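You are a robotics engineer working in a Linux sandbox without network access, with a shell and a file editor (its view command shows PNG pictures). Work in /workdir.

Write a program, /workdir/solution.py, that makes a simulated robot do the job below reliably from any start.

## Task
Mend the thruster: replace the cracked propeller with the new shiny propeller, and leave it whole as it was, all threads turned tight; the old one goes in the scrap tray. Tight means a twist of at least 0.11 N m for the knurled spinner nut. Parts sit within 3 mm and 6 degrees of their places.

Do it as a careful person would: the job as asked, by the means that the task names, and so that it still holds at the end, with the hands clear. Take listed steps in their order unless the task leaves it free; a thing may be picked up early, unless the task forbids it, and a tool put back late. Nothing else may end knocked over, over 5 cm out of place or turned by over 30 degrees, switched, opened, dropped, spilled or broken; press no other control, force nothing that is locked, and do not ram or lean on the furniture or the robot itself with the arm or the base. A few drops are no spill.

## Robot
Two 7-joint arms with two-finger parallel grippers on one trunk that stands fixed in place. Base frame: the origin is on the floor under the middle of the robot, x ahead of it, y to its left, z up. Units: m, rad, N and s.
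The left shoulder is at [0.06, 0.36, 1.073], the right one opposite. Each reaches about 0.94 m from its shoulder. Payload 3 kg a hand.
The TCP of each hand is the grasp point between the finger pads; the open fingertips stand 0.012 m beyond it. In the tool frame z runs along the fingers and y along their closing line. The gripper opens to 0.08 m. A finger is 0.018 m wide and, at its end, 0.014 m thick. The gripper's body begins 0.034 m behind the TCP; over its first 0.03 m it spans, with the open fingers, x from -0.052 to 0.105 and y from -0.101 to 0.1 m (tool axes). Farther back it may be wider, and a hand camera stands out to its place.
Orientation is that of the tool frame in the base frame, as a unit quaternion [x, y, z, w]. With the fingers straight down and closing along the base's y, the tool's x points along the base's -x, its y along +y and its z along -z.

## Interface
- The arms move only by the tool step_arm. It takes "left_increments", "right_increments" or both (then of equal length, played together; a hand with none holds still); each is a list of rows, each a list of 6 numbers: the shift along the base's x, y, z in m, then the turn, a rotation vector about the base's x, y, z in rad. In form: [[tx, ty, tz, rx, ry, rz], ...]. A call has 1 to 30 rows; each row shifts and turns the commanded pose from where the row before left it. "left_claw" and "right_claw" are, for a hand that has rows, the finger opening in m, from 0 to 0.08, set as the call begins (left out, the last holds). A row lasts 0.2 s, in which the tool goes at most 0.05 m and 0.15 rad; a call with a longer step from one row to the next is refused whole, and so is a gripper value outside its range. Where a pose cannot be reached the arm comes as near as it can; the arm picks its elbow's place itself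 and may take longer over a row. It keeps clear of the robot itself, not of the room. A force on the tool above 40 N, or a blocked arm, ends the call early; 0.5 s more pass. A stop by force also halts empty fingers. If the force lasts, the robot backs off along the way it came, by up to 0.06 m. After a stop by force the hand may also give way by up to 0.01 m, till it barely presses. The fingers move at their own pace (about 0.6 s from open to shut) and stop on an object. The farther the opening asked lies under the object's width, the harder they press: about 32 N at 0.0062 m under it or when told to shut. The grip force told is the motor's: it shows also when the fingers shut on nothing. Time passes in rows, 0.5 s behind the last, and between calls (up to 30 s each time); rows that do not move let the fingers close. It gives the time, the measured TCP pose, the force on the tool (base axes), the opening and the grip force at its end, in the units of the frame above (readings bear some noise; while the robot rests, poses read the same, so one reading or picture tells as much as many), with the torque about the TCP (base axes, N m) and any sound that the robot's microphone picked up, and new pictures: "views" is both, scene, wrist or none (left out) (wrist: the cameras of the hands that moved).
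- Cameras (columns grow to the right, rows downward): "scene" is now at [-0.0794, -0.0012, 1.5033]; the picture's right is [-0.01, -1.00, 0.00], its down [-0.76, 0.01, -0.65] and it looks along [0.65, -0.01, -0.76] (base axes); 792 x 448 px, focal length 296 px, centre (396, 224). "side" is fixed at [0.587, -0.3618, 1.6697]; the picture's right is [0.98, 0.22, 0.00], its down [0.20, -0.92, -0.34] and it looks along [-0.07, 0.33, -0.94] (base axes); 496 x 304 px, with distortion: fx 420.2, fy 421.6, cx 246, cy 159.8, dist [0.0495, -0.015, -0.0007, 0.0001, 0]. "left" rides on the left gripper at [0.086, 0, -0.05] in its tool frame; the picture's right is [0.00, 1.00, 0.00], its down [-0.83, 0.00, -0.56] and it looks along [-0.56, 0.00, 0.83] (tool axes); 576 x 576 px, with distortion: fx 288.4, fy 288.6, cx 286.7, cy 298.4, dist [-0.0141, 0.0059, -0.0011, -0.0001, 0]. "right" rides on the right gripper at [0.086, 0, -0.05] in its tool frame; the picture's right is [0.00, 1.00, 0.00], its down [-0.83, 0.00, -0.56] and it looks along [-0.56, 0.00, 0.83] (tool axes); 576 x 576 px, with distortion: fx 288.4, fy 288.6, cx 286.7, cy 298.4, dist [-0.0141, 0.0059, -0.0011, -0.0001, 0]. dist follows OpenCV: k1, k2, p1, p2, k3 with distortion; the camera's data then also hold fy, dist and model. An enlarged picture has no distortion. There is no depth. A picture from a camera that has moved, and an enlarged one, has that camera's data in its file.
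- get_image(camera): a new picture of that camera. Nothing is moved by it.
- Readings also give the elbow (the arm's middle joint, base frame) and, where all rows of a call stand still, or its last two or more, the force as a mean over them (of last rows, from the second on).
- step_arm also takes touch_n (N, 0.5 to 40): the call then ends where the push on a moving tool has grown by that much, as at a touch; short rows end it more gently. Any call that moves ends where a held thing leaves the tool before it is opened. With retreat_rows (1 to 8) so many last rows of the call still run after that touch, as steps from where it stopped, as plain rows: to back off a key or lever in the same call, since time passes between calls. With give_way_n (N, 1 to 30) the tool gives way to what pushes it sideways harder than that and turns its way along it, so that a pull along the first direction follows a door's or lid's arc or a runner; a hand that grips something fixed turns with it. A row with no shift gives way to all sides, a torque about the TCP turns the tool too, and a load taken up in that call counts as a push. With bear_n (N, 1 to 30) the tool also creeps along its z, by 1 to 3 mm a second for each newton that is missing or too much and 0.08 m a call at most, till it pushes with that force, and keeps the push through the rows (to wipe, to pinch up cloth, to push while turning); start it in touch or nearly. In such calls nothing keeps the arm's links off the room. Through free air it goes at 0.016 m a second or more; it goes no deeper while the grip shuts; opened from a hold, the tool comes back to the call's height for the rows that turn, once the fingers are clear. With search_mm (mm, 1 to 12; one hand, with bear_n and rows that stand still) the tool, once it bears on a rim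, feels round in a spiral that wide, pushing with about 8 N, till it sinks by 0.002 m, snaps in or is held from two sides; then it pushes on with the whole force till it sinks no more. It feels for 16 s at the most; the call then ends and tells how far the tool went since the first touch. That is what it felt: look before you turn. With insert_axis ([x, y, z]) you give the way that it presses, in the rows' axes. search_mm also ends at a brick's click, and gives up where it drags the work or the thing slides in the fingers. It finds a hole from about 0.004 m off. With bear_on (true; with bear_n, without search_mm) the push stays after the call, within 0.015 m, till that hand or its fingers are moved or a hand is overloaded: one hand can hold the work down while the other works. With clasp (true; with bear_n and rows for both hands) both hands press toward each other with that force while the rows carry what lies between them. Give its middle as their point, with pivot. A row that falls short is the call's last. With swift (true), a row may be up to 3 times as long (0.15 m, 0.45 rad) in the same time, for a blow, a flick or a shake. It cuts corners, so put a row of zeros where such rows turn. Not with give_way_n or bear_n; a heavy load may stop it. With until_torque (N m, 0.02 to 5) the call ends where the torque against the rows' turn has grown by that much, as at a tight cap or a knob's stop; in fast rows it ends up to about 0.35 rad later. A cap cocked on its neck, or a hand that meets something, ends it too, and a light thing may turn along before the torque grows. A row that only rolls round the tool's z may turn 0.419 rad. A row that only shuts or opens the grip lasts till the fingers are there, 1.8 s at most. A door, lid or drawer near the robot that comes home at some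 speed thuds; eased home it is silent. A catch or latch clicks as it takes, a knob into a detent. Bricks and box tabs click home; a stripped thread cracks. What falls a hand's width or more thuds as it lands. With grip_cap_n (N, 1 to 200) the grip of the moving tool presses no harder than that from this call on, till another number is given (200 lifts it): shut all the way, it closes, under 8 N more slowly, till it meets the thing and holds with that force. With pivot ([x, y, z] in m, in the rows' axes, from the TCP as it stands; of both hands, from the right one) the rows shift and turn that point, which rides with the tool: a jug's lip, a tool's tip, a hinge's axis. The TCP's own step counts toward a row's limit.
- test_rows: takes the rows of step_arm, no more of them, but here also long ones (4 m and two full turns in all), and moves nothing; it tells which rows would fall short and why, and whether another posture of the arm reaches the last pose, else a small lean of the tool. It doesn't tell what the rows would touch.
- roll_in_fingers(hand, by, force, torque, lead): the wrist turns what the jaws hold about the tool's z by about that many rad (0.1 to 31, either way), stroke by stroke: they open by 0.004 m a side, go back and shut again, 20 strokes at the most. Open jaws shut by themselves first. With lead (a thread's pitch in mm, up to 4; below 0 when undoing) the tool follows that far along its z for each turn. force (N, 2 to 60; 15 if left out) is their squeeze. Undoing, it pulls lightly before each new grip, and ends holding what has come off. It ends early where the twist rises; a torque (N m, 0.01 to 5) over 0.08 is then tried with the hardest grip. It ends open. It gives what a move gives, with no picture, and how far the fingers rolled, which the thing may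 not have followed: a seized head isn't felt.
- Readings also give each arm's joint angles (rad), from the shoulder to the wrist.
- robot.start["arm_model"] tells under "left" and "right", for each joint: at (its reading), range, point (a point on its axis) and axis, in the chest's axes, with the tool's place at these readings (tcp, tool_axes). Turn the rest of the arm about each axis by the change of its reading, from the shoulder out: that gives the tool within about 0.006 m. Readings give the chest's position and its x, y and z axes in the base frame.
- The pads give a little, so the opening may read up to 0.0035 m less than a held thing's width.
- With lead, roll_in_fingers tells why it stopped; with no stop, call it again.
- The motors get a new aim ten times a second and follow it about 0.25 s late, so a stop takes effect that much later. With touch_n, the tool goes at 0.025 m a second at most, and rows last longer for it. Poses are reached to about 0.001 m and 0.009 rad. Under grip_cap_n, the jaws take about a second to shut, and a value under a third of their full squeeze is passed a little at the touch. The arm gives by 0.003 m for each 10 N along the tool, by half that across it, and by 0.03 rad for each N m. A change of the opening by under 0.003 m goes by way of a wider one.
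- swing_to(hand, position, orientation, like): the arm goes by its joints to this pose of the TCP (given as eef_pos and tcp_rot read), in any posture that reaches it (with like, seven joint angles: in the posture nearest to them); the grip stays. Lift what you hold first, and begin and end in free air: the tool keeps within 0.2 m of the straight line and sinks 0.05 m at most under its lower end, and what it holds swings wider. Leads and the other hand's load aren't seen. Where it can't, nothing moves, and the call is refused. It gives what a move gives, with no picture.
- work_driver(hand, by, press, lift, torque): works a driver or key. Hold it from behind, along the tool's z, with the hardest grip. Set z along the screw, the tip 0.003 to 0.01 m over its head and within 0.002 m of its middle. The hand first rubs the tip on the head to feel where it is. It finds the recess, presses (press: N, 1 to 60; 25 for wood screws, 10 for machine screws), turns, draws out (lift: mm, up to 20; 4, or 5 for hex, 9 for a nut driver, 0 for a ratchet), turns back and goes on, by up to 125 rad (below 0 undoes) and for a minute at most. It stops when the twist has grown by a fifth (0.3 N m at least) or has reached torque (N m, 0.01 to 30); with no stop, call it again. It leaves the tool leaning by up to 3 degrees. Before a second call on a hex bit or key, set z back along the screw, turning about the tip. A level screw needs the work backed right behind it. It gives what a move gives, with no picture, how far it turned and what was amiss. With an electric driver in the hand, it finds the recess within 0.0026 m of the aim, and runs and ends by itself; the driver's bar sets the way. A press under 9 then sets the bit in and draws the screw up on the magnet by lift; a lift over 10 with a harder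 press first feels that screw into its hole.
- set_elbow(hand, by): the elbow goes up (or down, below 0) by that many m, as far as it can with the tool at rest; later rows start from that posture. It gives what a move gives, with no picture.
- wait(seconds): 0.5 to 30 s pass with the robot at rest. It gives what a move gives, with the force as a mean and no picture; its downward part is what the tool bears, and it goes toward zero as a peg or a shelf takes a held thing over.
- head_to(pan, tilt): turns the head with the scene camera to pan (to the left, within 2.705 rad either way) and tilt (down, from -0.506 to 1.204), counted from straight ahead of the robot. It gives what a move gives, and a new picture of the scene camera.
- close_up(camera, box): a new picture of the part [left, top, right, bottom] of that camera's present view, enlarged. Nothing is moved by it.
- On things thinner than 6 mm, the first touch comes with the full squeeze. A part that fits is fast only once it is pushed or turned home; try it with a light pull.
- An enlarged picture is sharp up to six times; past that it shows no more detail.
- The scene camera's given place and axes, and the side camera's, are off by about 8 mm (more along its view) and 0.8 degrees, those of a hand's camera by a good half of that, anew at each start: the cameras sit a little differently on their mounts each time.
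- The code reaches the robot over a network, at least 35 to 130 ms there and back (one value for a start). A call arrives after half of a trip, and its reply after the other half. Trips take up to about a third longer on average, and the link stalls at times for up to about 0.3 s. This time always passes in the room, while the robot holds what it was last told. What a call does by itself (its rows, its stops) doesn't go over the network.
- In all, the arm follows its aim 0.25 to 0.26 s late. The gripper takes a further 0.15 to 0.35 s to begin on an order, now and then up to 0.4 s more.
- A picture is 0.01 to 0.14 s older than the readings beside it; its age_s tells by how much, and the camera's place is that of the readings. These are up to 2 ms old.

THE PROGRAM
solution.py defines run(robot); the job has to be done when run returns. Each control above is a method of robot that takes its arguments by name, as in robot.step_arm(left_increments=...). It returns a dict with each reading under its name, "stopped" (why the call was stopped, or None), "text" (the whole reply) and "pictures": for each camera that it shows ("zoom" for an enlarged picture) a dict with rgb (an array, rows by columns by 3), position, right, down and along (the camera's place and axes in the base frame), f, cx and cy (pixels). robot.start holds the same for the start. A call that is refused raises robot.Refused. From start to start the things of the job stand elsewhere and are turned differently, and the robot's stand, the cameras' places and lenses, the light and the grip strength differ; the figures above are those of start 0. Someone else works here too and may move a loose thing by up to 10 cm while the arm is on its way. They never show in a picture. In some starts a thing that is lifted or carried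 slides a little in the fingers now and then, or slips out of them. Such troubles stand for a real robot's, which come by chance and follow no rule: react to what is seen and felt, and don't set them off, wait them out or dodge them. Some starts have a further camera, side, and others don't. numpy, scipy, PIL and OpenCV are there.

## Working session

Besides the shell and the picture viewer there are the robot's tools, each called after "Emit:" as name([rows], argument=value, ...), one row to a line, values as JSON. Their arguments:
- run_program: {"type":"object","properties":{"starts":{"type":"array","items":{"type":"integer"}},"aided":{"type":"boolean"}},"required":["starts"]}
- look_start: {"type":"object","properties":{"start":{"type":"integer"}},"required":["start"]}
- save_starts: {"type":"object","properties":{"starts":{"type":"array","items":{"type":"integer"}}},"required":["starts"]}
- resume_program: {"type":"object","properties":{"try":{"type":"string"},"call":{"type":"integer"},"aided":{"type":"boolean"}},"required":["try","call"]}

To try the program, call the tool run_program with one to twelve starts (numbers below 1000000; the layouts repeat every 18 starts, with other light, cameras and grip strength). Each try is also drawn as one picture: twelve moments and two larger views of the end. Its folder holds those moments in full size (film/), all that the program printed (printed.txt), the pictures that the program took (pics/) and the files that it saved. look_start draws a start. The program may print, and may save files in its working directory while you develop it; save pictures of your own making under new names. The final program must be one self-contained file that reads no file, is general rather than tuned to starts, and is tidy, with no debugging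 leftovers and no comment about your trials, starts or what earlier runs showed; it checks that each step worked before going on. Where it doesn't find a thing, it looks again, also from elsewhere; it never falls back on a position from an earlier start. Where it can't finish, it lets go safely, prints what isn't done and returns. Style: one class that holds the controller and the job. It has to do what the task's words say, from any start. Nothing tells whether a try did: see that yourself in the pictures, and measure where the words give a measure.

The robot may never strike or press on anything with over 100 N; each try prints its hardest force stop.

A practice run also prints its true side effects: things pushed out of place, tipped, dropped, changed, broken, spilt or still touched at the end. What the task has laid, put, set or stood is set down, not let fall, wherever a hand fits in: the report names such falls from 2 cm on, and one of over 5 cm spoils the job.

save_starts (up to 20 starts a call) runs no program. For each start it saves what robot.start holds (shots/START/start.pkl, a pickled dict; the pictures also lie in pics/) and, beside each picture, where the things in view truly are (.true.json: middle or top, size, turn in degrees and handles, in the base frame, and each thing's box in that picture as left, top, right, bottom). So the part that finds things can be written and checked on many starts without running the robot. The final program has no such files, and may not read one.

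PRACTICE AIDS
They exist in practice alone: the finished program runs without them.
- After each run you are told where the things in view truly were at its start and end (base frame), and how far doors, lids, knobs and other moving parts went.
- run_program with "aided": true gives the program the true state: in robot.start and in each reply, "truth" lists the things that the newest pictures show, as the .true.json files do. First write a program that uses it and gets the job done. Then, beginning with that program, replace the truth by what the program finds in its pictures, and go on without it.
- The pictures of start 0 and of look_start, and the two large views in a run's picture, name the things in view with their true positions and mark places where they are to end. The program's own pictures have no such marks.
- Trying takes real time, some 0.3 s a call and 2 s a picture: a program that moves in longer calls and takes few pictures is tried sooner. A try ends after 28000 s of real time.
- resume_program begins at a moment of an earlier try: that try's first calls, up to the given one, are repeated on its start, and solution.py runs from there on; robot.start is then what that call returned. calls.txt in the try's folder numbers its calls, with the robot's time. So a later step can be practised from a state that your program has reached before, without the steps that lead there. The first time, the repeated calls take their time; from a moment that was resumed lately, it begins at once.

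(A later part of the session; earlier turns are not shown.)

```bash
cd /workdir && sed -n 1,450p solution.py
```

```text
"""Mend the thruster: swap the cracked propeller for the new one and close it up again.

One arm does the job. Every part is found by fitting its outline to pictures of the hand
camera, which is first calibrated on the guard; heights and the shaft's axis are refined by touch.
A pose is (position of the middle of the part's foot, rotation matrix), in the base frame.
"""
import cv2
import numpy as np
from scipy.ndimage import binary_fill_holes, distance_transform_edt, map_coordinates
from scipy.spatial.transform import Rotation

UP = np.array([0.0, 0.0, 1.0])
FLAT = np.array([1.0, 1.0, 0.0])
TURN = 2 * np.pi

# The robot.
FINGERS_DOWN = np.diag([-1.0, 1.0, -1.0])
FINGERTIP = 0.012           # how far the fingertips stand beyond the TCP
PAD_DEPTH = 0.006           # how far the middle of a grip lies beyond the TCP
WRIST_LENGTH = 0.207
WRIST_OFFSET = 0.088
ARM_LENGTH = 0.708          # from the shoulder to the wrist, just short of stretched
UPRIGHT_REACH = 0.785       # with the fingers straight down at the table
LEANS = np.radians(np.arange(-55, 56, 5))
WRIST_ROLL = (-3.2, 1.6)    # usable range of the last joint
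MOUNT_SPREAD = (0.005, 0.008)
HAND_BODY = np.array([      # boxes as (least, greatest) of x, |y| and z in the tool frame
    [[-0.024, 0, -0.25], [0.024, 0.102, -0.034]],
    [[-0.054, 0, -0.25], [0.110, 0.020, -0.036]],
    [[-0.066, 0, -0.25], [0.066, 0.104, -0.095]],
])

# The parts: height, radius, width and height of the place to grip, and turn between like positions.
HEIGHT = {"guard": 0.085, "nut": 0.022, "old": 0.026, "new": 0.026, "tray": 0.024}
RADIUS = {"guard": 0.042, "nut": 0.012, "old": 0.033, "new": 0.033, "tray": 0.075}
GRIP_WIDTH = {"guard": 0.025, "nut": 0.023, "old": 0.017, "new": 0.017}
GRIP_HEIGHT = {"guard": 0.074, "nut": 0.0075, "old": 0.0215, "new": 0.0215}
BULK = 0.37                 # share of a part's height at which its bulk lies
SYMMETRY = {"guard": TURN / 4, "nut": 0.0, "old": TURN / 3, "new": TURN / 3, "tray": TURN / 2}
LABEL = {"guard": "guard", "nut": "nut", "old": "cracked propeller", "new": "new propeller",
         "tray": "scrap tray"}

# Colours as bands of (least hue, greatest hue, least saturation, least value).
VERDIGRIS = (110, 182, 0.17, 0.12)
COLOURS = {
    "guard": [(11, 33, 0.48, 0.07)],
    "nut": [(-20, 11, 0.38, 0.07)],
    "old": [(10, 110, 0.2, 0.04), VERDIGRIS],
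    "new": [(22, 65, 0.38, 0.07), (40, 70, 0.15, 0.9)],
    "tray": [(205, 245, 0.38, 0.07)],
}

# The thruster: heights over the table.
SEAT = {"guard": 0.040, "nut": 0.074, "old": 0.048, "new": 0.048}
SHAFT_TIP = 0.083
THREAD_LENGTH = 0.006
THREAD_PITCH = 0.001
LIGHT_PULL = 3.0
FIRM_TWIST = 0.19           # the twist aimed at
TIGHT_TWIST = 0.135         # enough where the pads slip before that; the job asks for 0.11 N m
TRAY_FLOOR = 0.004

SLACK = 0.015               # how much wider than a part the fingers open
CLEARANCE = 0.002           # the least room round the hand
STAND_OFF = 0.03            # where the last, straight stretch to a part begins
TRAVEL_HEIGHT = 0.15
SURVEY_HEIGHT = 0.38
MAP_CELL = 0.004
MAP_REACH = 0.42
GOOD_FIT = 0.6
ROUGH = 35                  # what a rough grip costs: more than any proper one


class ThrusterRepair:
    """Controls one arm with its camera and does the repair."""

    def __init__(self, robot):
        self.robot = robot
        self.troubles = RuntimeError, ValueError, cv2.error, robot.Refused
        self.reading = robot.start
        self.shapes = self.build_shapes()
        self.scene = self.as_view(robot.start["pictures"]["scene"])
        self.mount = np.zeros(6)        # correction to the hand camera's given place and axes
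        self.hand = self.eye = None
        self.aim = self.aim_axes = self.yaw = self.lean = None
        self.table = self.axis = None   # the table's height; the shaft's axis at height 0
        self.cells = self.table_top = None
        self.leaflet = np.empty((0, 3))
        self.poses = {}                 # where each part was last seen or put
        self.first_yaw = {"guard": 0.0}
        self.held = self.in_hand = self.held_width = None
        self.failed_grips = []

    # ------------------------------------------------------------------ geometry

    @staticmethod
    def rotation(vector):
        return Rotation.from_rotvec(vector).as_matrix()

    @staticmethod
    def attitude(yaw, lean=0.0):
        """Axes of a tool that points down; its camera looks, and it leans, toward yaw."""
        return Rotation.from_euler("ZY", [yaw, -lean]).as_matrix() @ FINGERS_DOWN

    @staticmethod
    def heading(vector):
        return np.arctan2(vector[1], vector[0])

    @staticmethod
    def wrap(angle, period=TURN):
        return (angle + period / 2) % period - period / 2

    @staticmethod
    def tilt(pose):
        return np.arccos(np.clip(pose[1][2, 2], -1, 1))

    @staticmethod
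    def apart(first, second):
        return np.linalg.norm((first - second) * FLAT, axis=-1)

    @staticmethod
    def lathe(profile, angles=np.arange(40) * TURN / 40):
        """Points of a (radius, height) profile in mm, turned about z."""
        return np.array([[r * np.cos(a), r * np.sin(a), z] for r, z in profile for a in angles]) / 1000

    def build_shapes(self):
        """Each part as a list of convex pieces."""
        wall = [(41.1, 0), (41.8, 19), (40.8, 31.2), (36.3, 31.2), (36.7, 0)]
        guard = [self.lathe(wall, (a, a + TURN / 32)) for a in np.arange(32) * TURN / 32]
        guard += [self.lathe([(11, 60.8), (11, 81.4)]), self.lathe([(12.9, 81.4), (12.9, 84), (11.9, 85)])]
        ball = self.lathe([(2.1 * np.cos(a), 2.1 * np.sin(a)) for a in (-1.1, -0.55, 0, 0.55, 1.1)],
                          np.arange(8) * TURN / 8)
        for angle in np.arange(4) * TURN / 4:
            strut = self.lathe([(36.3, 29), (36.3, 48.9), (24, 61.8), (11, 63.5)], [angle])
            guard += [np.vstack([a + ball, b + ball]) for a, b in zip(strut, strut[1:])]

        nut = [self.lathe([(12.3, 0), (12.3, 5), (12.3, 10.1), (11.1, 12.7), (8.1, 17.5), (4.7, 20.1), (2, 22)])]

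        x, y, z = self.lathe([(1, -0.7), (1, 0.7)], np.arange(20) * TURN / 20).T
        blade = np.c_[0.0198 + 12.5 * x, 10 * y * (1 + 200 * x), z]
        blade = blade @ self.rotation([0.51, 0, 0]).T + 0.0075 * UP
        propeller = [self.lathe([(8.6, height) for height in np.linspace(0, 26, 5)])]
        propeller += [blade @ self.rotation(UP * k * TURN / 3).T for k in range(3)]

        ring = self.lathe([(1000, 0)], np.arange(80) * TURN / 80)
        square = ring / np.linalg.norm(ring, 20, axis=1)[:, None]
        tray = [np.vstack([square * [0.057, 0.052, 0], square * [0.0575, 0.0525, 0] + 0.023 * UP])]
        return {"guard": guard, "nut": nut, "old": propeller, "new": propeller, "tray": tray}

    def points(self, name, pose):
        return np.vstack(self.shapes[name]) @ pose[1].T + pose[0]

    def middle(self, name, pose):
        return pose[0] + pose[1][:, 2] * HEIGHT[name] / 2

    def bulk(self, name, pose):
        """The place round which most of a part lies."""
        return pose[0] + pose[1][:, 2] * HEIGHT[name] * BULK

    def upright(self, place, height, yaw=0.0):
        """Pose of a part that stands at this height over the table."""
        return place * FLAT + UP * (self.table + height), self.rotation(UP * yaw)

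    def on_thruster(self, name, pose):
        """Whether the part sits on its seat or, the nut, on its thread."""
        lift = pose[0][2] - self.table - SEAT[name] - (name == "nut") * THREAD_LENGTH / 2
        return self.apart(pose[0], self.axis) < 0.004 and abs(lift) < 0.005 and self.tilt(pose) < 0.15

    # ------------------------------------------------------------------ arm

    def read(self, key):
        return np.array(self.reading[f"{self.hand}_{key}"])

    def tool(self):
        return self.read("eef_pos"), Rotation.from_quat(self.read("tcp_rot")).as_matrix()

    def shoulder(self, hand=None):
        joint = self.robot.start["arm_model"][hand or self.hand]["point"][0]
        return self.reading["chest position"] + np.array(joint) @ np.array(self.reading["chest axes"])

    def use(self, hand):
        """Make this the hand that moves and looks."""
        self.hand = hand
        picture = self.as_view(self.robot.start["pictures"][hand])
        axes = Rotation.from_quat(self.robot.start[f"{hand}_tcp_rot"]).as_matrix()
        offset = (picture["origin"] - self.robot.start[f"{hand}_eef_pos"]) @ axes
        self.eye = dict(picture, origin=offset, axes=picture["axes"] @ axes)
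        self.take_pose_as_aim()

    def take_pose_as_aim(self):
        self.aim, self.aim_axes = self.tool()
        middle = np.mean(self.yaw_range(self.aim))
        self.yaw = middle + self.wrap(self.heading(self.aim_axes[:, 1]) - TURN / 4 - middle)
        self.lean = np.arctan2(-self.aim_axes[2, 0], -self.aim_axes[2, 2])
        if self.aim_axes[2, 2] < -np.cos(0.02):
            self.lean, self.aim_axes = 0.0, self.attitude(self.yaw)

    def yaw_range(self, place):
        """The yaws that the wrist can take over this place."""
        sense = 1 if self.hand == "left" else -1
        return sorted(self.heading(place - self.shoulder()) + sense * roll for roll in WRIST_ROLL)

    def in_reach(self, position, axes):
        x, y, z = (position - self.shoulder()) @ axes
        return np.hypot(np.hypot(x, y) - WRIST_OFFSET, z - WRIST_LENGTH) < ARM_LENGTH

    def step(self, rows, opening=None, **options):
        options[f"{self.hand}_increments"] = np.asarray(rows, float).tolist()
        if opening is not None:
            options[f"{self.hand}_claw"] = float(opening)
        self.reading = self.robot.step_arm(**options)
        return self.reading["stopped"]

    def move(self, position=None, yaw=None, lean=None, pace=0.04, turn=0.14, **options):
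        """Go in a straight line; tells why the move ended early, or None."""
        position = self.aim if position is None else position
        yaw = self.yaw if yaw is None else yaw
        lean = self.lean if lean is None else lean
        shift, swing = position - self.aim, np.array([yaw - self.yaw, lean - self.lean])
        count = int(max(np.linalg.norm(shift) / pace, abs(swing).sum() / turn)) + 1
        path = [self.aim_axes] + [self.attitude(*([self.yaw, self.lean] + swing * k / count))
                                  for k in range(1, count + 1)]
        rows = [np.r_[shift / count, Rotation.from_matrix(b @ a.T).as_rotvec()] for a, b in zip(path, path[1:])]
        for first in range(0, count, 30):
            stopped = self.step(rows[first:first + 30], **options)
            if stopped:
                break
        reached, axes = self.tool()
        if not stopped and (np.linalg.norm(reached - position) > 0.006
                            or Rotation.from_matrix(axes @ path[-1].T).magnitude() > 0.05):
            stopped = "fell short"
        if stopped:
            self.take_pose_as_aim()
        else:
            self.aim, self.aim_axes, self.yaw, self.lean = position, path[-1], yaw, lean
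        if self.held and self.read("gripper_width") < self.held_width / 3:
            name, self.held = self.held, None
            self.pause(2.0)
            self.poses[name] = self.aim * FLAT + UP * self.table, self.held_pose()[1]
            raise RuntimeError(f"the {LABEL[name]} slipped out of the fingers")
        return stopped

    def go(self, *target, **options):
        """A move through free air, which has to arrive."""
        stopped = self.move(*target, **options)
        if stopped == "fell short":
            stopped = self.move(*target, **options)
        if stopped:
            raise RuntimeError(f"the arm did not arrive: {stopped}")

    def settle(self):
        """Work off what the arm is still short of its aim."""
        for _ in range(4):
            position, axes = self.tool()
            shift, twist = self.aim - position, Rotation.from_matrix(self.aim_axes @ axes.T).as_rotvec()
            if np.linalg.norm(shift * [1, 1, 0.7]) < 0.0005 and np.linalg.norm(twist) < 0.012:
                break
            self.step([0.7 * np.r_[shift, twist]])

    def pause(self, seconds):
        self.reading = self.robot.wait(seconds=seconds)

    def set_fingers(self, opening):
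        self.step([np.zeros(6)], opening)

    def grasp(self, name, rough=False):
        opening = self.read("gripper_width")
        self.set_fingers(0.0)
        width = self.read("gripper_width")
        if not (0.002 < width < opening - 0.002 if rough else -0.005 < width - GRIP_WIDTH[name] < 0.004):
            self.set_fingers(min(opening, 0.08))
            raise RuntimeError(f"the fingers missed the {LABEL[name]}")
        self.held, self.held_width = name, width

    def release(self):
        self.held = None
        self.set_fingers(min(self.held_width + SLACK, 0.08))

    def back_off(self, distance=0.035):
        self.move(self.aim - distance * self.aim_axes[:, 2], pace=0.02)

    # ------------------------------------------------------------------ keeping clear

    def obstacles(self, *without):
        """Points on everything that stands on the table."""
        steps = np.linspace(-0.058, 0.058, 13)
        plate = np.array([[x, y, 0.008] for x in steps for y in steps]) @ self.rotation(UP * self.first_yaw["guard"]).T
        body = self.lathe([(42, 30), (42, 40), (35, 46), (26, 34), (18, 36), (11, 48)])
        shaft = self.lathe([(3, height) for height in np.linspace(55, 1000 * SHAFT_TIP, 5)], np.arange(4) * TURN / 4)
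        parts = [self.points(name, pose)[::2] for name, pose in self.poses.items()
                 if name not in without and name != self.held]
        return np.vstack([self.leaflet, np.vstack([plate, body, shaft]) + self.axis + UP * self.table] + parts)

    def room(self, position, axes, opening, obstacles):
        """Distance from the hand in this pose, and its way out along its z, to the nearest obstacle."""
        half = opening / 2
        boxes = np.vstack([HAND_BODY, [[[-0.009, half - 0.006, -0.008], [0.009, half + 0.014, FINGERTIP]],
                                       [[-0.011, half - 0.006, -0.034], [0.011, half + 0.027, -0.008]]]])
        local = ((obstacles - position) @ axes)[:, None]
        local[..., 1] = abs(local[..., 1])
        outside = np.maximum(np.maximum(boxes[:, 0] - local, local - boxes[:, 1]), 0)
        lowest = position[2] + (HAND_BODY * axes[2]).min(axis=1).sum(axis=1).min()
        return min(np.linalg.norm(outside, axis=2).min(), lowest - self.table)

    def strain(self, position, yaw, lean, opening, obstacles, clearance=CLEARANCE):
        """How awkward a hand pose is; infinite out of reach or without room."""
        axes, (low, high) = self.attitude(yaw, lean), self.yaw_range(position)
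        if not (low <= yaw <= high and self.in_reach(position, axes)
                and self.in_reach(position - STAND_OFF * axes[:, 2], axes)):
            return np.inf
        room = self.room(position, axes, opening, obstacles)
        if room < clearance:
            return np.inf
        return 40 * max(0.0, 0.014 - room) + 0.03 * abs(yaw - self.yaw) + 0.02 * (yaw - (low + high) / 2) ** 2

    def best_hand_pose(self, options, *ignored, clearance=CLEARANCE):
        """The cheapest of the options (cost, position, yaw, lean, opening), its strain counted in."""
        obstacles, best = self.obstacles(*ignored), (np.inf,)
        for cost, *hand_pose in sorted(options, key=lambda option: option[0]):
            if cost > best[0]:
                break
            cost += self.strain(*hand_pose, obstacles, clearance)
            if cost < best[0]:
                best = cost, *hand_pose
        return best

    def travel(self, place, yaw=None, lean=0.0, height=TRAVEL_HEIGHT, opening=None):
        """Rise, cross above everything and come down to this height over the table."""
        yaw = np.clip(self.yaw if yaw is None else yaw, *self.yaw_range(place))
        obstacles, level = self.obstacles(), self.table + height
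        while level < self.table + SURVEY_HEIGHT and any(
                self.room((self.aim + (place - self.aim) * k) * FLAT + UP * level,
                          self.attitude(self.yaw + (yaw - self.yaw) * k, self.lean + (lean - self.lean) * k),
                          0.06, obstacles) < 0.008 for k in np.linspace(0.1, 1, 10)):
            level += 0.02
        if self.aim[2] < level - 0.004:
            self.go(self.aim * FLAT + UP * level, pace=0.02)
        self.go(place * FLAT + UP * level, yaw, lean, opening=opening)
        end = place * FLAT + UP * (self.table + height)
        if self.aim[2] > end[2] + 0.004 and self.room(end, self.aim_axes, 0.06, obstacles) > 0.008:
            self.go(end)

    def go_to_look(self, place, yaw, height=TRAVEL_HEIGHT):
        """For a picture it is enough to come as near as the arm can."""
        try:
            self.travel(place, yaw, height=height, opening=0.08)
        except RuntimeError as trouble:
            print(f"Looking from where the arm is: {trouble}")
        self.pause(0.5)

    def free_spot(self, name):
        """A clear place on the table, near the thruster, where the hand can come at this part."""
        spare = distance_transform_edt(self.table_top) * MAP_CELL - RADIUS[name] - 0.03
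        spare = np.minimum(spare, distance_transform_edt(~self.under_leaflet()) * MAP_CELL - 0.09)
        spare = np.minimum(spare, UPRIGHT_REACH - 0.06 - self.apart(self.cells, self.shoulder()))
        from_axis = self.apart(self.cells, self.axis)
        spare = np.minimum(spare, from_axis - 0.135)
        for other, pose in self.poses.items():
            if other != name:
                needed = 0.13 if {name, other} & {"guard", "tray"} else 0.085
                spare = np.minimum(spare, self.apart(self.cells, pose[0]) - needed)
        from_edge = distance_transform_edt(binary_fill_holes(self.table_top)) * MAP_CELL
        cost = from_axis - 8 * np.minimum(spare, 0) - 2.5 * np.minimum(from_edge, 0.11)
        return self.cells[self.table_top][cost[self.table_top].argmin()]

    def under_leaflet(self):
        return self.fill_hull(self.cells.shape[:2], (self.leaflet - self.cells[0, 0])[:, 1::-1] / MAP_CELL) > 0

    # ------------------------------------------------------------------ pictures

    @staticmethod
    def as_view(picture, on_hand=False):
        axes = Rotation.from_matrix([picture["right"], picture["down"], picture["along"]]).as_matrix()
        return {"rgb": np.asarray(picture["rgb"]), "origin": np.array(picture["position"]), "axes": axes,
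                "f": picture["f"], "centre": np.array([picture["cx"], picture["cy"]]),
                "cast": ThrusterRepair.colour_cast(picture["rgb"]), "on_hand": on_hand, "masks": {}}

    @staticmethod
    def colour_cast(rgb):
        """The colour that grey has in a wide picture, most of which is grey."""
        pixels = np.asarray(rgb, np.float32)[::3, ::3].reshape(-1, 3) + 1
        return np.median(pixels / pixels[:, [1]], axis=0)

    def camera(self, view, mount=None):
        """True place and axes of the camera that took this view."""
        if not view["on_hand"]:
            return view["origin"], view["axes"]
        mount = self.mount if mount is None else mount
        return view["origin"] + mount[:3] @ view["axes"], self.rotation(mount[3:]) @ view["axes"]

    def project(self, view, points, mount=None):
        origin, axes = self.camera(view, mount)
        local = (points - origin) @ axes.T
        return view["f"] * local[..., :2] / np.maximum(local[..., 2:], 0.005) + view["centre"]

    def rays(self, view, pixels):
        origin, axes = self.camera(view)
        directions = np.c_[(pixels - view["centre"]) / view["f"], np.ones(len(pixels))] @ axes
        return origin, directions / np.linalg.norm(directions, axis=1)[:, None]

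    def pixel_size(self, view, point):
        return np.linalg.norm(point - view["origin"]) / view["f"]

    def look(self, target=None, radius=None, scene=False):
        """A picture without distortion: all that the camera sees, or so much round the target."""
        wide = self.scene
        if not scene:
            position, axes = self.tool()
            wide = dict(self.eye, origin=position + axes @ self.eye["origin"], axes=self.eye["axes"] @ axes.T)
        size = np.array(wide["rgb"].shape[1::-1])
        box = np.r_[0, 0, size]
        if target is not None:
            half = np.clip(1.15 * radius / self.pixel_size(wide, target), 40, size.min() / 2)
            middle = np.clip(self.project(wide, target), half, size - half)
            box = np.r_[middle - half, middle + half].astype(int)
        reply = self.robot.close_up(camera="scene" if scene else self.hand, box=box.tolist())
        view = self.as_view(reply["pictures"]["zoom"], on_hand=not scene)
        if target is not None:
            view["cast"] = wide["cast"]
        if not scene:
            view["tool"] = position, axes, self.read("gripper_width")
        return view

    def look_at(self, name, pose, margin=0.012):
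        return self.look(self.middle(name, pose), np.hypot(RADIUS[name], HEIGHT[name] / 2) + margin)

    @staticmethod
    def colour_mask(view, bands):
        """How much each pixel has one of these colours, from 0 to 1."""
        key = tuple(bands)
        if key not in view["masks"]:
            smooth = cv2.GaussianBlur(view["rgb"] / (255 * view["cast"]), (0, 0), 0.7)
            hue, saturation, value = cv2.split(cv2.cvtColor(smooth, cv2.COLOR_RGB2HSV))
            hue = (hue + 60) % 360 - 60
            mask = np.any([(hue > low) & (hue < high) & (saturation > pure) & (value > bright)
                           for low, high, pure, bright in bands], axis=0)
            view["masks"][key] = cv2.GaussianBlur(mask.astype(np.float32), (0, 0), 0.9)
        return view["masks"][key]

    @staticmethod
    def sample(image, pixels, outside=0.0):
        return map_coordinates(image, [pixels[..., 1], pixels[..., 0]], order=1, cval=outside)

    @staticmethod
    def fill_hull(size, pixels):
        image = np.zeros(size, np.float32)
        if len(pixels):
            cv2.fillConvexPoly(image, cv2.convexHull(np.clip(pixels, -3000, 3000).round().astype(np.int32)), 1.0)
        return image
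```

Emit:
run_program(starts=[2036,2037,2038,2039,2040,2041,2042,2043,2044,2045,2046,2047])

```text
start 2036: the program ran to its end; ended at 489 s after 374 calls; force stops 0; side effects: none; picture: runs/047_start2036/film.png
truly, at the start (base frame, m): shiny propeller middle [0.713, -0.246, 0.753], turned 89.0 degrees; knurled spinner nut middle [0.672, -0.035, 0.825], turned -45.0 degrees; duct guard middle [0.672, -0.035, 0.823], turned -45.0 degrees; cracked propeller middle [0.676, -0.039, 0.801], turned -45.0 degrees; scrap tray top [0.525, 0.059, 0.744], turned -53.0 degrees; scrap tray middle [0.525, 0.059, 0.752], turned -53.0 degrees; thruster leaflet middle [0.803, 0.078, 0.873], turned -46.0 degrees
truly, at the end (base frame, m): shiny propeller middle [0.673, -0.03, 0.801], turned 75.0 degrees; knurled spinner nut middle [0.672, -0.035, 0.825], turned -141.0 degrees; duct guard middle [0.672, -0.035, 0.823], turned -49.0 degrees; cracked propeller middle [0.529, 0.056, 0.757], turned -45.0 degrees; scrap tray top [0.525, 0.06, 0.744], turned -53.0 degrees; scrap tray middle [0.525, 0.06, 0.752], turned -53.0 degrees; thruster leaflet middle [0.803, 0.078, 0.873], turned -46.0 degrees
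The thruster is mended.

start 2037: the program ran to its end; ended at 479 s after 360 calls; force stops 0; side effects: none; picture: runs/047_start2037/film.png
truly, at the start (base frame, m): shiny propeller middle [0.742, -0.102, 0.753], turned -133.0 degrees; knurled spinner nut middle [0.636, 0.0, 0.825], turned -45.0 degrees; duct guard middle [0.636, 0.0, 0.823], turned -45.0 degrees; cracked propeller middle [0.641, -0.004, 0.801], turned -45.0 degrees; scrap tray top [0.512, 0.104, 0.744], turned -66.0 degrees; thruster leaflet middle [0.759, 0.123, 0.873], turned -45.0 degrees; scrap tray middle [0.512, 0.104, 0.752], turned -66.0 degrees
truly, at the end (base frame, m): shiny propeller middle [0.631, -0.002, 0.801], turned -165.0 degrees; knurled spinner nut middle [0.636, 0.0, 0.825], turned -90.0 degrees; duct guard middle [0.636, 0.0, 0.823], turned -46.0 degrees; cracked propeller middle [0.517, 0.101, 0.757], turned -47.0 degrees; scrap tray top [0.512, 0.105, 0.744], turned -66.0 degrees; scrap tray middle [0.512, 0.105, 0.752], turned -66.0 degrees; thruster leaflet middle [0.759, 0.123, 0.873], turned -45.0 degrees
The thruster is mended.

start 2038: the program ran to its end; ended at 486 s after 373 calls; force stops 0; side effects: none; picture: runs/047_start2038/film.png
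truly, at the start (base frame, m): shiny propeller middle [0.687, -0.192, 0.753], turned -89.0 degrees; knurled spinner nut middle [0.672, -0.035, 0.825], turned -45.0 degrees; duct guard middle [0.672, -0.035, 0.823], turned -45.0 degrees; cracked propeller middle [0.676, -0.039, 0.801], turned -45.0 degrees; scrap tray top [0.54, 0.051, 0.744], turned -37.0 degrees; scrap tray middle [0.54, 0.051, 0.752], turned -37.0 degrees; thruster leaflet middle [0.795, 0.088, 0.873], turned -45.0 degrees
truly, at the end (base frame, m): shiny propeller middle [0.676, -0.04, 0.801], turned -45.0 degrees; knurled spinner nut middle [0.672, -0.035, 0.825], turned -154.0 degrees; duct guard middle [0.672, -0.035, 0.823], turned -44.0 degrees; cracked propeller middle [0.545, 0.047, 0.757], turned -45.0 degrees; scrap tray top [0.54, 0.051, 0.744], turned -37.0 degrees; scrap tray middle [0.54, 0.051, 0.752], turned -37.0 degrees; thruster leaflet middle [0.795, 0.088, 0.873], turned -45.0 degrees
The thruster is mended.

start 2039: the program ran to its end; ended at 531 s after 382 calls; force stops 0; side effects: none; picture: runs/047_start2039/film.png
truly, at the start (base frame, m): shiny propeller middle [0.636, -0.273, 0.753], turned -148.0 degrees; knurled spinner nut middle [0.566, -0.071, 0.825], turned -45.0 degrees; duct guard middle [0.566, -0.071, 0.823], turned -45.0 degrees; cracked propeller middle [0.57, -0.075, 0.801], turned -45.0 degrees; scrap tray top [0.415, -0.046, 0.744], turned -16.0 degrees; thruster leaflet middle [0.68, 0.063, 0.873], turned -46.0 degrees; scrap tray middle [0.415, -0.046, 0.752], turned -16.0 degrees
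truly, at the end (base frame, m): shiny propeller middle [0.56, -0.072, 0.801], turned -166.0 degrees; knurled spinner nut middle [0.566, -0.071, 0.825], turned -150.0 degrees; duct guard middle [0.566, -0.071, 0.823], turned -46.0 degrees; cracked propeller middle [0.418, -0.049, 0.757], turned -45.0 degrees; scrap tray top [0.415, -0.046, 0.744], turned -16.0 degrees; scrap tray middle [0.415, -0.046, 0.752], turned -16.0 degrees; thruster leaflet middle [0.68, 0.063, 0.873], turned -46.0 degrees
Trouble: the new propeller slipped out of the fingers
The thruster is mended.

start 2040: the program ran to its end; ended at 492 s after 352 calls; force stops 0; side effects: none; picture: runs/047_start2040/film.png
truly, at the start (base frame, m): shiny propeller middle [0.582, -0.11, 0.753], turned -25.0 degrees; knurled spinner nut middle [0.636, 0.0, 0.825], turned -45.0 degrees; duct guard middle [0.636, 0.0, 0.823], turned -45.0 degrees; cracked propeller middle [0.641, -0.004, 0.801], turned -45.0 degrees; scrap tray top [0.485, 0.049, 0.744], turned -50.0 degrees; thruster leaflet middle [0.76, 0.12, 0.873], turned -46.0 degrees; scrap tray middle [0.485, 0.049, 0.752], turned -50.0 degrees
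truly, at the end (base frame, m): shiny propeller middle [0.64, -0.004, 0.801], turned -46.0 degrees; knurled spinner nut middle [0.636, 0.0, 0.825], turned -164.0 degrees; duct guard middle [0.636, 0.0, 0.823], turned -45.0 degrees; cracked propeller middle [0.488, 0.045, 0.757], turned -48.0 degrees; scrap tray top [0.485, 0.05, 0.744], turned -50.0 degrees; scrap tray middle [0.485, 0.05, 0.752], turned -50.0 degrees; thruster leaflet middle [0.76, 0.12, 0.873], turned -46.0 degrees
The thruster is mended.

start 2041: the program ran to its end; ended at 467 s after 346 calls; force stops 0; side effects: none; picture: runs/047_start2041/film.png
truly, at the start (base frame, m): shiny propeller middle [0.714, -0.106, 0.753], turned 92.0 degrees; knurled spinner nut middle [0.636, 0.0, 0.825], turned -45.0 degrees; duct guard middle [0.636, 0.0, 0.823], turned -45.0 degrees; cracked propeller middle [0.641, -0.004, 0.801], turned -45.0 degrees; scrap tray top [0.5, 0.082, 0.744], turned -23.0 degrees; scrap tray middle [0.5, 0.082, 0.752], turned -23.0 degrees; thruster leaflet middle [0.739, 0.138, 0.873], turned -43.0 degrees
truly, at the end (base frame, m): shiny propeller middle [0.638, 0.006, 0.801], turned 75.0 degrees; knurled spinner nut middle [0.636, 0.0, 0.825], turned -139.0 degrees; duct guard middle [0.636, 0.0, 0.823], turned -45.0 degrees; cracked propeller middle [0.503, 0.079, 0.757], turned -45.0 degrees; scrap tray top [0.5, 0.083, 0.744], turned -23.0 degrees; scrap tray middle [0.5, 0.083, 0.752], turned -23.0 degrees; thruster leaflet middle [0.739, 0.138, 0.873], turned -43.0 degrees
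The thruster is mended.

start 2042: the program ran to its end; ended at 525 s after 404 calls; force stops 0; side effects: none; picture: runs/047_start2042/film.png
truly, at the start (base frame, m): shiny propeller middle [0.742, -0.184, 0.753], turned 114.0 degrees; knurled spinner nut middle [0.601, -0.035, 0.825], turned -45.0 degrees; duct guard middle [0.601, -0.035, 0.823], turned -45.0 degrees; cracked propeller middle [0.605, -0.039, 0.801], turned -45.0 degrees; scrap tray top [0.464, 0.023, 0.744], turned -51.0 degrees; thruster leaflet middle [0.726, 0.078, 0.873], turned -46.0 degrees; scrap tray middle [0.464, 0.023, 0.752], turned -51.0 degrees
truly, at the end (base frame, m): shiny propeller middle [0.603, -0.03, 0.801], turned 75.0 degrees; knurled spinner nut middle [0.601, -0.035, 0.825], turned 160.0 degrees; duct guard middle [0.601, -0.035, 0.823], turned -44.0 degrees; cracked propeller middle [0.467, 0.018, 0.757], turned -48.0 degrees; scrap tray top [0.464, 0.023, 0.744], turned -51.0 degrees; scrap tray middle [0.464, 0.023, 0.752], turned -51.0 degrees; thruster leaflet middle [0.726, 0.078, 0.873], turned -46.0 degrees
The thruster is mended.

start 2043: the program ran to its end; ended at 509 s after 375 calls; force stops 0; side effects: none; picture: runs/047_start2043/film.png
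truly, at the start (base frame, m): shiny propeller middle [0.705, 0.436, 0.753], turned -95.0 degrees; knurled spinner nut middle [0.55, 0.45, 0.825], turned 0.0 degrees; duct guard middle [0.55, 0.45, 0.823], turned 0.0 degrees; cracked propeller middle [0.556, 0.45, 0.801], turned 0.0 degrees; scrap tray top [0.395, 0.379, 0.744], turned 17.0 degrees; thruster leaflet middle [0.523, 0.621, 0.873], turned 2.0 degrees; scrap tray middle [0.395, 0.379, 0.752], turned 17.0 degrees
truly, at the end (base frame, m): shiny propeller middle [0.547, 0.445, 0.801], turned -120.0 degrees; knurled spinner nut middle [0.55, 0.45, 0.825], turned 180.0 degrees; duct guard middle [0.55, 0.45, 0.823], turned 1.0 degrees; cracked propeller middle [0.4, 0.38, 0.757], turned -1.0 degrees; scrap tray top [0.395, 0.379, 0.744], turned 17.0 degrees; scrap tray middle [0.395, 0.379, 0.752], turned 17.0 degrees; thruster leaflet middle [0.523, 0.621, 0.873], turned 2.0 degrees
The thruster is mended.

start 2044: the program ran to its end; ended at 490 s after 366 calls; force stops 0; side effects: none; picture: runs/047_start2044/film.png
truly, at the start (base frame, m): shiny propeller middle [0.79, -0.147, 0.753], turned 0.0 degrees; knurled spinner nut middle [0.636, 0.0, 0.825], turned -45.0 degrees; duct guard middle [0.636, 0.0, 0.823], turned -45.0 degrees; cracked propeller middle [0.641, -0.004, 0.801], turned -45.0 degrees; scrap tray top [0.487, 0.065, 0.744], turned -55.0 degrees; thruster leaflet middle [0.768, 0.114, 0.873], turned -45.0 degrees
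truly, at the end (base frame, m): shiny propeller middle [0.638, 0.006, 0.801], turned 76.0 degrees; knurled spinner nut middle [0.636, 0.0, 0.825], turned -166.0 degrees; duct guard middle [0.636, 0.0, 0.823], turned -45.0 degrees; cracked propeller middle [0.491, 0.059, 0.757], turned -48.0 degrees; scrap tray top [0.487, 0.065, 0.744], turned -55.0 degrees; scrap tray middle [0.487, 0.065, 0.752], turned -55.0 degrees; thruster leaflet middle [0.768, 0.114, 0.873], turned -45.0 degrees
The thruster is mended.

start 2045: the program ran to its end; ended at 525 s after 370 calls; force stops 0; side effects: none; picture: runs/047_start2045/film.png
truly, at the start (base frame, m): shiny propeller middle [0.557, -0.105, 0.753], turned 168.0 degrees; knurled spinner nut middle [0.636, 0.0, 0.825], turned -45.0 degrees; duct guard middle [0.636, 0.0, 0.823], turned -45.0 degrees; cracked propeller middle [0.641, -0.004, 0.801], turned -45.0 degrees; scrap tray top [0.477, 0.02, 0.744], turned -38.0 degrees; scrap tray middle [0.477, 0.02, 0.752], turned -38.0 degrees; thruster leaflet middle [0.761, 0.121, 0.873], turned -45.0 degrees
truly, at the end (base frame, m): shiny propeller middle [0.631, -0.002, 0.801], turned -165.0 degrees; knurled spinner nut middle [0.636, 0.0, 0.825], turned -152.0 degrees; duct guard middle [0.636, 0.0, 0.823], turned -46.0 degrees; cracked propeller middle [0.482, 0.017, 0.757], turned -31.0 degrees; scrap tray top [0.478, 0.021, 0.744], turned -38.0 degrees; scrap tray middle [0.478, 0.021, 0.752], turned -38.0 degrees; thruster leaflet middle [0.761, 0.121, 0.873], turned -45.0 degrees
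The thruster is mended.

start 2046: the program ran to its end; ended at 484 s after 361 calls; force stops 0; side effects: none; picture: runs/047_start2046/film.png
truly, at the start (base frame, m): shiny propeller middle [0.631, -0.134, 0.753], turned -126.0 degrees; knurled spinner nut middle [0.636, 0.0, 0.825], turned -45.0 degrees; duct guard middle [0.636, 0.0, 0.823], turned -45.0 degrees; cracked propeller middle [0.641, -0.004, 0.801], turned -45.0 degrees; scrap tray top [0.465, 0.065, 0.744], turned -30.0 degrees; scrap tray middle [0.465, 0.065, 0.752], turned -30.0 degrees; thruster leaflet middle [0.776, 0.1, 0.873], turned -47.0 degrees
truly, at the end (base frame, m): shiny propeller middle [0.641, -0.004, 0.801], turned -45.0 degrees; knurled spinner nut middle [0.636, 0.0, 0.825], turned -101.0 degrees; duct guard middle [0.636, 0.0, 0.823], turned -49.0 degrees; cracked propeller middle [0.468, 0.06, 0.757], turned -45.0 degrees; scrap tray top [0.466, 0.066, 0.744], turned -30.0 degrees; scrap tray middle [0.466, 0.066, 0.752], turned -30.0 degrees; thruster leaflet middle [0.776, 0.1, 0.873], turned -47.0 degrees
The thruster is mended.

start 2047: the program ran to its end; ended at 652 s after 508 calls; force stops 0; side effects: none; picture: runs/047_start2047/film.png
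truly, at the start (base frame, m): shiny propeller middle [0.586, -0.097, 0.753], turned 176.0 degrees; knurled spinner nut middle [0.636, 0.0, 0.825], turned -45.0 degrees; duct guard middle [0.636, 0.0, 0.823], turned -45.0 degrees; cracked propeller middle [0.641, -0.004, 0.801], turned -45.0 degrees; scrap tray top [0.493, 0.048, 0.744], turned -50.0 degrees; thruster leaflet middle [0.753, 0.126, 0.873], turned -45.0 degrees; scrap tray middle [0.493, 0.048, 0.752], turned -50.0 degrees
truly, at the end (base frame, m): shiny propeller middle [0.631, -0.002, 0.801], turned -165.0 degrees; knurled spinner nut middle [0.636, 0.0, 0.825], turned 51.0 degrees; duct guard middle [0.636, 0.0, 0.823], turned -46.0 degrees; cracked propeller middle [0.497, 0.043, 0.757], turned -46.0 degrees; scrap tray top [0.493, 0.048, 0.744], turned -50.0 degrees; scrap tray middle [0.493, 0.048, 0.752], turned -50.0 degrees; thruster leaflet middle [0.753, 0.126, 0.873], turned -45.0 degrees
Trouble: the nut slipped out of the fingers
The thruster is mended.
```

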